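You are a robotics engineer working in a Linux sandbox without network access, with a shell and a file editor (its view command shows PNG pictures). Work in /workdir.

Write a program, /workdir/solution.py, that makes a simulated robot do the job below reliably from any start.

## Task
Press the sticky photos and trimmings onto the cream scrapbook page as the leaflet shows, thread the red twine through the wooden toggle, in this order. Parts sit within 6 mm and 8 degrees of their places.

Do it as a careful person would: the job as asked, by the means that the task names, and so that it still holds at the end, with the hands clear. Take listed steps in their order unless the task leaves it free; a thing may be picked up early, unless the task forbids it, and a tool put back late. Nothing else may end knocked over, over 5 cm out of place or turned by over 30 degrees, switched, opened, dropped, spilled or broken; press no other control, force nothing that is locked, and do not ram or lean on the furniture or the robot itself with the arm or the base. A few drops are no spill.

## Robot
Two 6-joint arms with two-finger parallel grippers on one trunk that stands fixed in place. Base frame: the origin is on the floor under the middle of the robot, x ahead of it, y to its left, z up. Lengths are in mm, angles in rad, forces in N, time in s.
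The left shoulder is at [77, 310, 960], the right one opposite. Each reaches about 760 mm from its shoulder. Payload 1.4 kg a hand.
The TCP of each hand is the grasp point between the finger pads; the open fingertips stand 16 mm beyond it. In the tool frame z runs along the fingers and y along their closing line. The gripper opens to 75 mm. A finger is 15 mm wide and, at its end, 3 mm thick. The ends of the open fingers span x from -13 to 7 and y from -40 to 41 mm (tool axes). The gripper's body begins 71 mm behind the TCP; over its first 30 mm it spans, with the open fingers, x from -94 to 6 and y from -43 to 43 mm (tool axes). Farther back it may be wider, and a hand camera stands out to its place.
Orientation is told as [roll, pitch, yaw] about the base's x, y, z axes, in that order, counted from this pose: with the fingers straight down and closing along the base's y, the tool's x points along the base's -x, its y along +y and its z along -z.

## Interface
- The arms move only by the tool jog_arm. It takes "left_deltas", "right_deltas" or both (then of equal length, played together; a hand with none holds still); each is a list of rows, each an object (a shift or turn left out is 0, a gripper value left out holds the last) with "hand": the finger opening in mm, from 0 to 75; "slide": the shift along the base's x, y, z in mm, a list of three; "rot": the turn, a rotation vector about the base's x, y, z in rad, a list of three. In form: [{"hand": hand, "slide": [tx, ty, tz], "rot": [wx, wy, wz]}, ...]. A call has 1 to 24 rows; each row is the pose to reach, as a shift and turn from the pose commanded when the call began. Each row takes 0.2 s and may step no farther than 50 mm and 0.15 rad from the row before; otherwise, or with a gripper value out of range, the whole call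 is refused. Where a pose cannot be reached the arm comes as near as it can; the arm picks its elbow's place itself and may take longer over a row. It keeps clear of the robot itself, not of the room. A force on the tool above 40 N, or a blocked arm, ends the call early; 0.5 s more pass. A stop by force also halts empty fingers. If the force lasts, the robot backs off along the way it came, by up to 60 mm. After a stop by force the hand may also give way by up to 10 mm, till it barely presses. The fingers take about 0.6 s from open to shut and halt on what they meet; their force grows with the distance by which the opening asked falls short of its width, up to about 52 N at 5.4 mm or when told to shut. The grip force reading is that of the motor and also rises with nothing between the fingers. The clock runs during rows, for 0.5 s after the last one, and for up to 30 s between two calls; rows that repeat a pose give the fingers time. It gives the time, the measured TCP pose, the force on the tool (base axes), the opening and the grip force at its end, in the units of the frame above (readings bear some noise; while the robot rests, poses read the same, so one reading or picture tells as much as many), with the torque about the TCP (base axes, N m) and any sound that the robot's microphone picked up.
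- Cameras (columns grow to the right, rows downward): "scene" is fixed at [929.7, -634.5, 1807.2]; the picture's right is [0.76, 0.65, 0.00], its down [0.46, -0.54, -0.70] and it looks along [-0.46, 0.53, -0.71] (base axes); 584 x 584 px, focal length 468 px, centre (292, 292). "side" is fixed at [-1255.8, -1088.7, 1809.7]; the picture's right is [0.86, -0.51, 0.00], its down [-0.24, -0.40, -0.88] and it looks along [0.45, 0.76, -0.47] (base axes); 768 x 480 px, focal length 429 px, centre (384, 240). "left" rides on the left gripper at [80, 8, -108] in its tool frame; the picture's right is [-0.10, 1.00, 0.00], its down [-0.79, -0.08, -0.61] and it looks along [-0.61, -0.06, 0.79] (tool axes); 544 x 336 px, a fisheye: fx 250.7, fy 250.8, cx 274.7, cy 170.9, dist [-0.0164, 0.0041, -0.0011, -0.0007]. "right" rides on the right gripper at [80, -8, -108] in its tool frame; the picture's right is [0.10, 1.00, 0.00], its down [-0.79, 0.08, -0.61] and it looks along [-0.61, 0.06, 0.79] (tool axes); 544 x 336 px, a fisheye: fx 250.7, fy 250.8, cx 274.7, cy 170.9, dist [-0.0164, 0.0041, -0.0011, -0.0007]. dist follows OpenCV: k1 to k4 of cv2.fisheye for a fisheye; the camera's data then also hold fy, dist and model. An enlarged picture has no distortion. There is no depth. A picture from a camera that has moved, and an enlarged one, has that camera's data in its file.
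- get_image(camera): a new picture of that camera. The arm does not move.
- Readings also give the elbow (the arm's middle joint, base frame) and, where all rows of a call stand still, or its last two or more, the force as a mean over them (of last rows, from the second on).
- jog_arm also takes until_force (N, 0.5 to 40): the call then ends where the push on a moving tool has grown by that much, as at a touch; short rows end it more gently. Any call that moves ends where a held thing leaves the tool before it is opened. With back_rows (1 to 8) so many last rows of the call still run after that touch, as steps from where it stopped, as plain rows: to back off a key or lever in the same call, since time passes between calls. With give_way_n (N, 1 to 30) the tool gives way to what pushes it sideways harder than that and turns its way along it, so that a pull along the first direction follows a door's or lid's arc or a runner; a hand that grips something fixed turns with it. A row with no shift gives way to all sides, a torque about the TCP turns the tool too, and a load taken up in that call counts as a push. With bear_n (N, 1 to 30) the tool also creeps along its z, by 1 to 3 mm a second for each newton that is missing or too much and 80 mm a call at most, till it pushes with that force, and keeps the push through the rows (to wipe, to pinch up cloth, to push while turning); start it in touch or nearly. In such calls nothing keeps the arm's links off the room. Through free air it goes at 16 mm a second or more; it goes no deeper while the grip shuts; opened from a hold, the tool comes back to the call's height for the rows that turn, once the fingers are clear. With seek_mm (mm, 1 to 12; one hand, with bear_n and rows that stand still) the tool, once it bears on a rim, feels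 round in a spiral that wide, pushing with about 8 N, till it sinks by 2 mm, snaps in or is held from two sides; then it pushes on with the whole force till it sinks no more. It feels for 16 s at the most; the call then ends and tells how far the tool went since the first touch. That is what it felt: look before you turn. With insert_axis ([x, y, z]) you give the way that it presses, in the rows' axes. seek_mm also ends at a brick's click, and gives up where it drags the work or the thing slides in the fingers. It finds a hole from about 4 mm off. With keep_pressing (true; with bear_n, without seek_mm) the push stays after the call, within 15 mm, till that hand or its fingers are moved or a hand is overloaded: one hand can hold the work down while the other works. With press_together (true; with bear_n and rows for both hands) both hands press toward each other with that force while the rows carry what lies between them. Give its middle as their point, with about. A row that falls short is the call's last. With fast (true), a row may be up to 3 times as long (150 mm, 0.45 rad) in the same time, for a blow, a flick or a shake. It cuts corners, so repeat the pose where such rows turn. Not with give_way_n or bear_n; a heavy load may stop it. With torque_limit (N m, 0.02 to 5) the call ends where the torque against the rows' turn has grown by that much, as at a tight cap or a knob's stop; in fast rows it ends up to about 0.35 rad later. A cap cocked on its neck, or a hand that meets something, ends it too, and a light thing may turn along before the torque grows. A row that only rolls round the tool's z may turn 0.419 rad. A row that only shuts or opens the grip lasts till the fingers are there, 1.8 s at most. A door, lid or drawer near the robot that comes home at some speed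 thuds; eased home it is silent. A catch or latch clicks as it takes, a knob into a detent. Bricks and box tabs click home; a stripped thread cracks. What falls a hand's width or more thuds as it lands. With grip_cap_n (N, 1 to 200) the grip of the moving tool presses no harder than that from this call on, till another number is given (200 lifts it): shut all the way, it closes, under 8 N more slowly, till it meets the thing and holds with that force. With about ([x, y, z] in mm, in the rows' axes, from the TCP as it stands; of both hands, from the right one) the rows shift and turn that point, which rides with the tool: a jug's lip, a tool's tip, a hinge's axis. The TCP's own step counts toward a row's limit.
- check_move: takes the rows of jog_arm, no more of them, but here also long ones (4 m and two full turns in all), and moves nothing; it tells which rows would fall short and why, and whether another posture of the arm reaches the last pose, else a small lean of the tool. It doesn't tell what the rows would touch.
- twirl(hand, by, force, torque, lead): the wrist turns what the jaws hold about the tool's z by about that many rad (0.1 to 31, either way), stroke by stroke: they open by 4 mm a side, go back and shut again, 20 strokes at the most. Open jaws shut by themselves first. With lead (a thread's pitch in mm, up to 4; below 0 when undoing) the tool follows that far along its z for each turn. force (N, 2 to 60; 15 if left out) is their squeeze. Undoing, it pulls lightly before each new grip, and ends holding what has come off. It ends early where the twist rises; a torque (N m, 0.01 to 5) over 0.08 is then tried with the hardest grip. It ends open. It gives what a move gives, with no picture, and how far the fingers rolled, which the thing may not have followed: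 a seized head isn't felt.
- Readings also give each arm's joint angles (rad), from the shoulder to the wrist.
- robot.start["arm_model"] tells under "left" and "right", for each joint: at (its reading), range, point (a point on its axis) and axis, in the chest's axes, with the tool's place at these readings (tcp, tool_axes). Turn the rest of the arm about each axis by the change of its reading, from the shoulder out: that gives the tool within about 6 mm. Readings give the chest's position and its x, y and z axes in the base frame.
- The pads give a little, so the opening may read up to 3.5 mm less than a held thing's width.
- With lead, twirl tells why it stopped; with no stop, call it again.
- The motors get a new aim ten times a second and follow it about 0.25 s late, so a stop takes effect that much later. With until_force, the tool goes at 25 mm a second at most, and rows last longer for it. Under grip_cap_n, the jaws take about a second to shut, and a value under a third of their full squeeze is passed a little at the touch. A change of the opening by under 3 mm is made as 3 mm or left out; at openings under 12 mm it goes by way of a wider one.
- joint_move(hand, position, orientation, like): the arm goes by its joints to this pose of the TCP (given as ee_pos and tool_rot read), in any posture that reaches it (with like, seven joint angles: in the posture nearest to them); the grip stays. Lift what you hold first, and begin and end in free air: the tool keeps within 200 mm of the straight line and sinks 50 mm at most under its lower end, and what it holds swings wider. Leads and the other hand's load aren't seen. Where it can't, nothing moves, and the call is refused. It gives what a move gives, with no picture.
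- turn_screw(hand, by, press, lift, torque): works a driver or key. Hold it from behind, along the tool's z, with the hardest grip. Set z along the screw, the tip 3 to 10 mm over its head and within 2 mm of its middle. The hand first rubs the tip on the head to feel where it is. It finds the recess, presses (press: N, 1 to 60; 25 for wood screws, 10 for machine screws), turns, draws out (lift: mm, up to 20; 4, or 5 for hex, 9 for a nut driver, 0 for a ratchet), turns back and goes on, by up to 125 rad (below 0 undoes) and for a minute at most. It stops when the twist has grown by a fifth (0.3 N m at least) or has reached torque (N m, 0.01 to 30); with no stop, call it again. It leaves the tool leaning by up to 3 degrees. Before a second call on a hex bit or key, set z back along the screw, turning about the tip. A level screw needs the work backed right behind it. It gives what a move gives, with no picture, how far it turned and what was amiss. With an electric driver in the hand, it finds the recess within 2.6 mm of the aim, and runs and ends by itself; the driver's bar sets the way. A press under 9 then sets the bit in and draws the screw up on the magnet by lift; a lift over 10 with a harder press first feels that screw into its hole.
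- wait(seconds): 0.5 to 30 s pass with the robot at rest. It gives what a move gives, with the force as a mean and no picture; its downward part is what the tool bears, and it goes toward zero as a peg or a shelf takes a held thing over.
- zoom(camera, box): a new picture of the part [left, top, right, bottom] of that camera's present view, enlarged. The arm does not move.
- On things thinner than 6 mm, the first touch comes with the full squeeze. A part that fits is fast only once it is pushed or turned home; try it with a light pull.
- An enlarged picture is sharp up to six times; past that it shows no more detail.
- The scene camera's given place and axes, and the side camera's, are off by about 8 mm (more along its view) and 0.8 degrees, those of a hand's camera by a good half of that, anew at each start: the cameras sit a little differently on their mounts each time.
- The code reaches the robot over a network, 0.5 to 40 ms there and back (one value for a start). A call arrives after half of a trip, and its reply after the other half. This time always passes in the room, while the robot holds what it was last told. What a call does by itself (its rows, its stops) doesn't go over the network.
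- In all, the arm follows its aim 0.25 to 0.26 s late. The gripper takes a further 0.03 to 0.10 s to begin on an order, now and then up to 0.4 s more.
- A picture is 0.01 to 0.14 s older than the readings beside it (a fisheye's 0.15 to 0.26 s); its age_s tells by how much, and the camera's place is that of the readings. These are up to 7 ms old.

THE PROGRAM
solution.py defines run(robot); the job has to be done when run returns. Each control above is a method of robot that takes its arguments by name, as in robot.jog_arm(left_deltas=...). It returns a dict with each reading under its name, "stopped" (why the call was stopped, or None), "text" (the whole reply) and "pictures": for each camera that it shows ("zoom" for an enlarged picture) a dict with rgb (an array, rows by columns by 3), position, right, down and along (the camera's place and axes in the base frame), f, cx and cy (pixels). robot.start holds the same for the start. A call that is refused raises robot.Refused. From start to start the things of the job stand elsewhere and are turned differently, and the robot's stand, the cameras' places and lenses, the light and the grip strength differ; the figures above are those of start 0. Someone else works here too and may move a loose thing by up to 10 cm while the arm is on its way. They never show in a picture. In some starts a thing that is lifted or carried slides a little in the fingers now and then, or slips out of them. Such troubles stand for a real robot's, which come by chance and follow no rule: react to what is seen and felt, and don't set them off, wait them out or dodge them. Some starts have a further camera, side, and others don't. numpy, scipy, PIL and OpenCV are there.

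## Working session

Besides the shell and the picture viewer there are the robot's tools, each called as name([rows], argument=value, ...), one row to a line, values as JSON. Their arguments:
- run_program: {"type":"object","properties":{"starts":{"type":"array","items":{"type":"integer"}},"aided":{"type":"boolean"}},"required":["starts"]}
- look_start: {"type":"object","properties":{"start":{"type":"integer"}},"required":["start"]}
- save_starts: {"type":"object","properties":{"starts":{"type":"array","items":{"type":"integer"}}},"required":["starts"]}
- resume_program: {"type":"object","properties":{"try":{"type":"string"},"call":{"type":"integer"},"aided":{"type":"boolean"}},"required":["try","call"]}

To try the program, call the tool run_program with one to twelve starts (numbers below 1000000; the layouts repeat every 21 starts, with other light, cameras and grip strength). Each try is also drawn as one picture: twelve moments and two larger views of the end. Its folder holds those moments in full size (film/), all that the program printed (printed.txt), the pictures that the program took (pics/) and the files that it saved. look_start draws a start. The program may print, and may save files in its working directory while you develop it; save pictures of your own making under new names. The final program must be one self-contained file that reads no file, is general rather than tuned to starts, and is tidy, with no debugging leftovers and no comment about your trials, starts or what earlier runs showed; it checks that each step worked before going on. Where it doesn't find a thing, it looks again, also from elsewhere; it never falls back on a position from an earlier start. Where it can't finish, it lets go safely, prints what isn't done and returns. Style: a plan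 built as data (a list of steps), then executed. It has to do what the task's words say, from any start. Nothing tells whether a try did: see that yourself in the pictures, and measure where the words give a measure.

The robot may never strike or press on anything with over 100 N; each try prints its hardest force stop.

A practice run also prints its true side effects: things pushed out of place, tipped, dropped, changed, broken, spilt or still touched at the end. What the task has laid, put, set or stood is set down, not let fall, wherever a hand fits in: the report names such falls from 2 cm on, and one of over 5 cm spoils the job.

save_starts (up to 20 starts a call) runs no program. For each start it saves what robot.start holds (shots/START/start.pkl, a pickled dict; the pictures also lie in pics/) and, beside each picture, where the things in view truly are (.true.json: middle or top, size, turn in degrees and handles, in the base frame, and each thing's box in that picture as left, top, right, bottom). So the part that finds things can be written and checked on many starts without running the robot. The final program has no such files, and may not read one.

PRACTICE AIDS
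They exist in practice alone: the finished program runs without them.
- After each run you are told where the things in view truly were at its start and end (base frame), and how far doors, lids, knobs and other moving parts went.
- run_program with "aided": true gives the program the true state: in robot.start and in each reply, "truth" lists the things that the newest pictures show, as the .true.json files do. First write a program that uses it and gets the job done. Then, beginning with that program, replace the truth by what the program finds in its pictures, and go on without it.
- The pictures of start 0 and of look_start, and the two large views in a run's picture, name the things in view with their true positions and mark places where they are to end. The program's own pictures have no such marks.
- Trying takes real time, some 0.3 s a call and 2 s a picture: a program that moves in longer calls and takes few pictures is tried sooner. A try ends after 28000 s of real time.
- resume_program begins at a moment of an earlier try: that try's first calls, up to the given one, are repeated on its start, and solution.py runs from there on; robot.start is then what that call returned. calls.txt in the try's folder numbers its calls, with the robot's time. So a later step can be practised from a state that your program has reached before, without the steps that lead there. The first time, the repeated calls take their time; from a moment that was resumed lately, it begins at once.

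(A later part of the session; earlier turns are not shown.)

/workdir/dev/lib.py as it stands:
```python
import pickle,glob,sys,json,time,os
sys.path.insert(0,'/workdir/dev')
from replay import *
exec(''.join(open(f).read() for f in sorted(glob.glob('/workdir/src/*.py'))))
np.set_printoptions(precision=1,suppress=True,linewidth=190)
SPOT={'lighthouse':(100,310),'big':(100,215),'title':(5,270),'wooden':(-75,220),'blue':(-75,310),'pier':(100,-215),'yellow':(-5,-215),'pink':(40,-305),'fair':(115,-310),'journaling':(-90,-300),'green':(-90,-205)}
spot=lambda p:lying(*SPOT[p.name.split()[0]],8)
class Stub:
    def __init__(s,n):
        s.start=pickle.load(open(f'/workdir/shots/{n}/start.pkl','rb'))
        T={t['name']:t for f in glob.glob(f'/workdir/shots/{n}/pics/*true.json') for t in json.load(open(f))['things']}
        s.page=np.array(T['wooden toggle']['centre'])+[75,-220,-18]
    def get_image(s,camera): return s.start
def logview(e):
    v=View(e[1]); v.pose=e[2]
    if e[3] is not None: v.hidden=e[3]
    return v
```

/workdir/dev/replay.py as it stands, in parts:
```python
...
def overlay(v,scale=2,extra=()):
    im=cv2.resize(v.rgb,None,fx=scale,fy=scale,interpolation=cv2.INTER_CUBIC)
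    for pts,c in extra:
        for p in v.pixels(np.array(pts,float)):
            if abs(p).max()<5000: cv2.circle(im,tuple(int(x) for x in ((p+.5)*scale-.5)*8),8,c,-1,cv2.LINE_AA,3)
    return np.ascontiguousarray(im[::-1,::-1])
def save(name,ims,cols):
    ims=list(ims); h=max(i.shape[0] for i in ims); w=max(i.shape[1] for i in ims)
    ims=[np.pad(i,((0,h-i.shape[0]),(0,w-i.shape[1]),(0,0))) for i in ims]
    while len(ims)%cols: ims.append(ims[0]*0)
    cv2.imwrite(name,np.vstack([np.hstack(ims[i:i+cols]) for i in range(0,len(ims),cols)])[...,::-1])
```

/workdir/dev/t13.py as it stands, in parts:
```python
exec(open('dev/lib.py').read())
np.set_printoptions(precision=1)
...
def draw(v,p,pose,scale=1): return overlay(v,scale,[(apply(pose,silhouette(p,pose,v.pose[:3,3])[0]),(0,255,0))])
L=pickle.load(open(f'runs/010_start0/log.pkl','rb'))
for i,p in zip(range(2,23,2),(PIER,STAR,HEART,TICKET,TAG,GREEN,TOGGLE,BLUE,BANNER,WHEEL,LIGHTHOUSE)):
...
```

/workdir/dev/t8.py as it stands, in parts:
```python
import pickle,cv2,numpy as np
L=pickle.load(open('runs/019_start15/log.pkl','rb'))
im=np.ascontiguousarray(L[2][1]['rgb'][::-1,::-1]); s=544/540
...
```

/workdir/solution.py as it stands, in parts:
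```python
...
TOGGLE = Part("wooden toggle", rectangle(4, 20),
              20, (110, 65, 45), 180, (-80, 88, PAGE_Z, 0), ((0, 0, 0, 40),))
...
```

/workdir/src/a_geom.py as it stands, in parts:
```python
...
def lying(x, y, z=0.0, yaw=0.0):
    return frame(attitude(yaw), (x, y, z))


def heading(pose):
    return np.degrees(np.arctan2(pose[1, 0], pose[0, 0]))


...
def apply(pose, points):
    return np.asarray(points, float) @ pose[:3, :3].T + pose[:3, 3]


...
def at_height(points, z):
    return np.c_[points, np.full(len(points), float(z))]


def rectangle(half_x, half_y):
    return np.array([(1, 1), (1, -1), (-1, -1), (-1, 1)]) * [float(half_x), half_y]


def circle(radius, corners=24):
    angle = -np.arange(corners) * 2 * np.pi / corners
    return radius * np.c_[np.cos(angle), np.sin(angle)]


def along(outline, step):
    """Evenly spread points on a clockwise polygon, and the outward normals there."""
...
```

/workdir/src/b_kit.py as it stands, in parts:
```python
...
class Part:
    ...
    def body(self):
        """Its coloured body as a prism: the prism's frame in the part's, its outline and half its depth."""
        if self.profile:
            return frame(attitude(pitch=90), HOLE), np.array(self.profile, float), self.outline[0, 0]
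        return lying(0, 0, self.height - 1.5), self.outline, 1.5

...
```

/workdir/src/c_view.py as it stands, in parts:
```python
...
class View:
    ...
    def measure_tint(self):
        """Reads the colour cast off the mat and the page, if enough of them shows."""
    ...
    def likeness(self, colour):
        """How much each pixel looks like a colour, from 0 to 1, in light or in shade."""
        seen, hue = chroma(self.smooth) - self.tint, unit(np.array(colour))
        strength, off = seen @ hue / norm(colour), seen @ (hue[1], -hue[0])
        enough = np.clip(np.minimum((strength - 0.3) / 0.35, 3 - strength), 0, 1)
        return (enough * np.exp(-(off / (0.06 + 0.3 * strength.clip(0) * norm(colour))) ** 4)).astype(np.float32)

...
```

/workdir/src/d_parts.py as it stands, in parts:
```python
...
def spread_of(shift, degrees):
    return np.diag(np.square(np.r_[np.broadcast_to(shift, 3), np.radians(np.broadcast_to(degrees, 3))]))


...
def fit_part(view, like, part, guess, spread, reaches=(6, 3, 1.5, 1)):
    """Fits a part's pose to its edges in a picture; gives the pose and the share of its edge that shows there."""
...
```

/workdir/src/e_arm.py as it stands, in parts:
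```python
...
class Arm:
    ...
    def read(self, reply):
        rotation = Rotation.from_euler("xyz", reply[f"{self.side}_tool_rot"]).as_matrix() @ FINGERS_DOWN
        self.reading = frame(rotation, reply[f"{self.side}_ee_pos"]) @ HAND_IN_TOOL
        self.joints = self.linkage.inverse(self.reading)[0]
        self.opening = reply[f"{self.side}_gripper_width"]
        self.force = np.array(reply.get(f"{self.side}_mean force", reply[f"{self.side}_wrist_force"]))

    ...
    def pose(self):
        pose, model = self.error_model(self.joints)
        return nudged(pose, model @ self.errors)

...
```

View /workdir/pics/s.png

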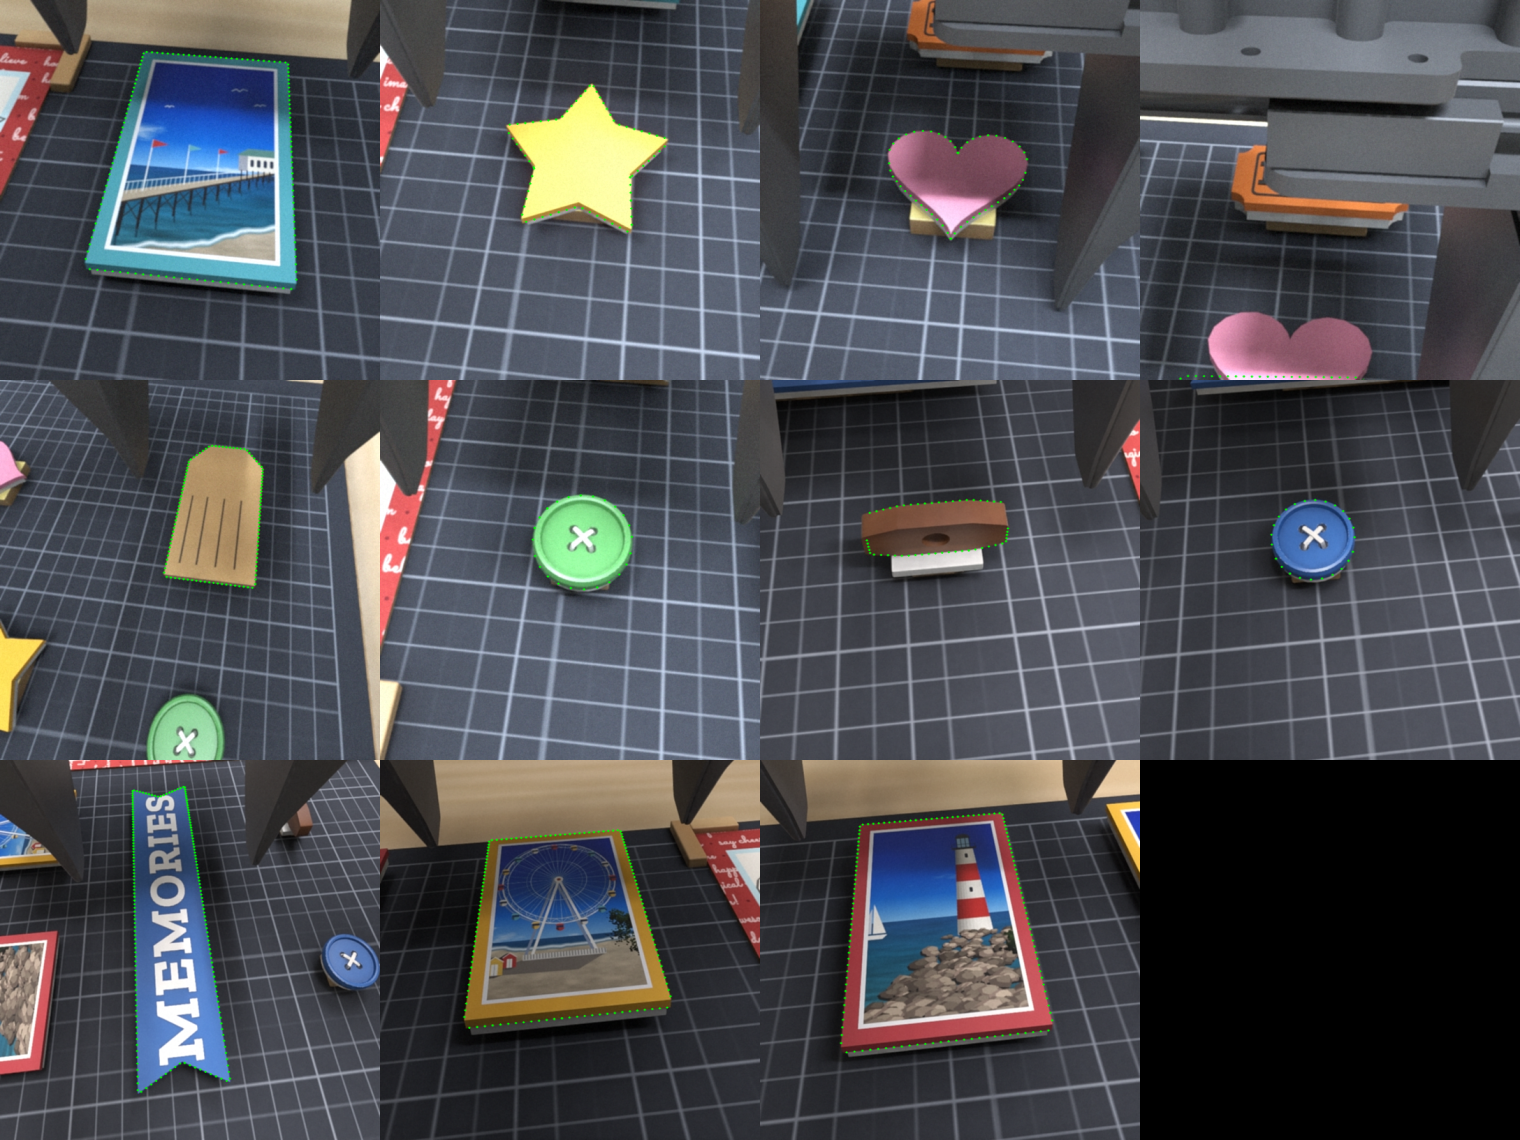

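```bash
cd /workdir; cat > dev/t14.py <<'E'
exec(open('dev/lib.py').read())
ims=[]
L=pickle.load(open(f'runs/019_start15/log.pkl','rb'));L0=pickle.load(open(f'runs/010_start0/log.pkl','rb'))
C=pickle.load(open(f'runs/019_start15/calls.pkl','rb'))
def wire(P):
    pr,o,h=TOGGLE.body(); q=along(o,.7)[0]; c=circle(4,40)
    return apply(P@pr,np.vstack([at_height(q,h),at_height(q,-h),at_height(c,h),at_height(c,-h)]))
for raw,z,P in((L0[13],L0[14],lying(-75,220,8)),(L[5],L[6],lying(-75,220,8)),(L[7],L[8],lying(-80,88,32)),(L[9],L[10],lying(-80,88,2))):
    r=logview(raw); r.measure_tint(); v=logview(z); v.tint=r.tint
    like=v.likeness(TOGGLE.colour)
    P2,sh=fit_part(v,like,TOGGLE,P,spread_of((8,8,.1 if P[2,3]<20 else 4),(.1,.1,10)))
    print(r.tint*100,P2[:3,3],heading(P2),sh,v.pose[:3,3])
    v.rgb=(255*(v.rgb/255)**.6).astype(np.uint8)
    o=overlay(v,1,[(wire(P2),(0,255,0))]); 
    if len(ims)==0: o=cv2.resize(o[120:420,120:420],o.shape[:2])
    ims.append(o); ims.append(np.repeat((like[::-1,::-1,None]*255).astype(np.uint8),3,2))
save('pics/s.png',[cv2.resize(i,(500,500),interpolation=cv2.INTER_AREA) for i in ims[::2]+ims[1::2]],4)
E
python3 dev/t14.py
```

```text
[ 2.5 -3.2] [-74.1 220.5   8. ] -0.010154335941879975 0.6 [-155.7  222.1  169.2]
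[17.6 -7.6] [-74.1 220.5   8. ] -0.08856066230534759 0.7 [-185.9  225.3  136.8]
[17.7 -7.5] [-77.2  90.6  29.8] -0.3238683791859779 1.0 [-188.9   96.4  128.3]
[17.8 -7.5] [-78.5  87.7   2. ] -1.402068243832711 0.88 [-189.9   94.6  125.2]
```

View /workdir/pics/s.png

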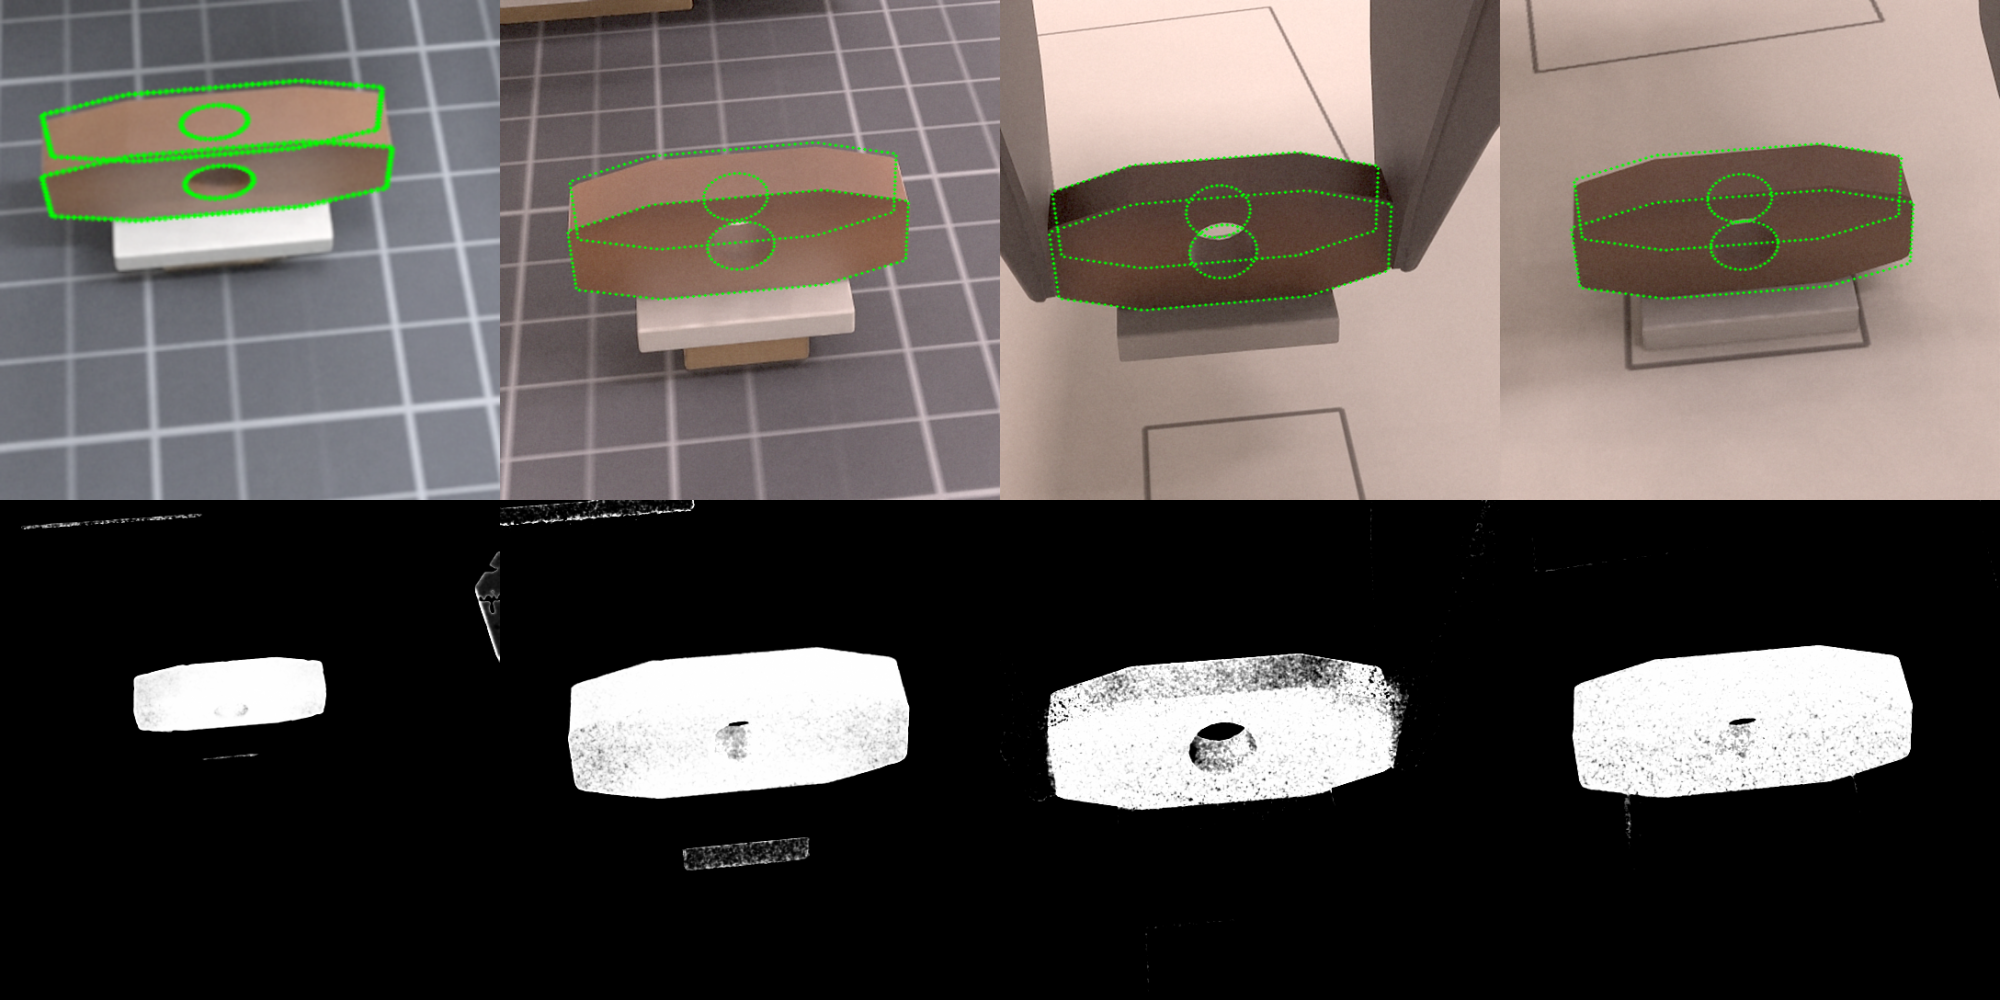

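```bash
cd /workdir; cat > dev/t14.py <<'E'
exec(open('dev/lib.py').read())
import dataclasses
L=pickle.load(open(f'runs/019_start15/log.pkl','rb'));L0=pickle.load(open(f'runs/010_start0/log.pkl','rb'))
D=[]
for raw,z,P in((L0[13],L0[14],lying(-75,220,8)),(L[5],L[6],lying(-75,220,8)),(L[9],L[10],lying(-80,88,2))):
    r=logview(raw); r.measure_tint(); v=logview(z); v.tint=r.tint
    D.append((v,v.likeness(TOGGLE.colour),P))
for d in(4,3.7,3.4):
  for h,e,f in((8,5,10),(7.8,4.8,10),(7.7,4.6,10.5),(8,4.5,10)):
    T=dataclasses.replace(TOGGLE,outline=rectangle(d,20),profile=((h,f),(h,-f),(e,-20),(-e,-20),(-h,-f),(-h,f),(-e,20),(e,20)))
    o=[]
    for v,like,P in D:
        P2,sh=fit_part(v,like,T,P,spread_of((8,8,8),(1,1,10))); P3,sh3=fit_part(v,like,T,P,spread_of((8,8,.1),(.1,.1,10))); o+=[*(P2-P)[:3,3],sh*10,(P3-P)[0,3],sh3*10]
    print(d,h,e,f,np.array(o))
E
python3 dev/t14.py; python3 - <<'E'
import pickle
C=pickle.load(open('/workdir/runs/019_start15/calls.pkl','rb'))
for c in C:
    for t in c[3].get('truth',[]):
        if 'toggle' in t['name'] and c[1]=='zoom': print(c[0],t['centre'],t['yaw'],t['tilt'])
E
```

```text
4 8 5 10 [ 3.7 -0.2 -5.5  9.   0.9  6.   3.6  0.3 -3.1  8.2  0.9  7.   4.6 -0.4 -3.   8.4  1.5  8.8]
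4 7.8 4.8 10 [ 2.8 -0.  -4.   9.2  0.8  5.8  2.1  0.4 -1.5 10.   0.6 10.   3.  -0.4 -1.4 10.   1.3 10. ]
4 7.7 4.6 10.5 [ 2.3  0.1 -3.1  9.1  0.8  9.5  1.   0.5 -0.3 10.   0.6 10.   2.  -0.3 -0.3 10.   1.5 10. ]
4 8 4.5 10 [ 3.2 -0.2 -4.7  9.2  0.8  6.7  1.1  0.5 -0.5 10.   0.6 10.   1.9 -0.3 -0.3 10.   1.5 10. ]
3.7 8 5 10 [ 0.8  0.5 -0.2 10.   0.5 10.   0.8  0.5 -0.1 10.   0.5 10.   1.9 -0.3 -0.2 10.   1.4 10. ]
3.7 7.8 4.8 10 [ 0.4  0.5  0.2 10.   0.5 10.  -0.1  0.5  0.6 10.   0.5  9.8  0.9 -0.2  0.5 10.   1.4 10. ]
3.7 7.7 4.6 10.5 [ 0.3  0.5  0.4 10.   0.5 10.  -0.7  0.5  1.2 10.   0.4 10.   0.2 -0.2  1.2 10.   1.3 10. ]
3.7 8 4.5 10 [ 0.5  0.5  0.2 10.   0.5 10.   0.2  0.5  0.4 10.   0.5 10.   1.2 -0.3  0.3 10.   1.4 10. ]
3.4 8 5 10 [-0.2  0.5  1.1 10.   0.4 10.  -0.8  0.5  1.2 10.   0.3 10.   0.3 -0.2  1.  10.   1.3 10. ]
3.4 7.8 4.8 10 [-1.6  0.1  3.8  9.2  0.3  5.8 -2.8  0.5  3.4  9.2  0.2  5.8 -1.7 -0.1  3.1  9.8  1.1  6. ]
3.4 7.7 4.6 10.5 [-2.   0.1  4.5  9.1  0.2  5.9 -3.4  0.6  4.   8.2  0.1  5.9 -2.5  0.   3.8  8.6  1.   5.9]
3.4 8 4.5 10 [-0.3  0.5  1.3 10.   0.5  8.3 -1.4  0.3  2.1 10.   0.4  8.8 -0.3 -0.3  1.7 10.   1.4  8.1]
4 [370.0, 200.0, 772.0] -90.0 0
7 [370.0, 200.0, 772.0] -90.0 0
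9 [370.0, 200.0, 772.0] -90.0 0
51 [370.0, 200.0, 772.0] -90.0 0
52 [370.0, 200.0, 772.0] -90.0 0
56 [370.0, 200.0, 772.0] -90.0 0
60 [370.0, 200.0, 772.0] -90.0 0
68 [365.0, 71.0, 796.0] -90.0 0
75 [366.0, 68.0, 766.0] -90.0 0
```

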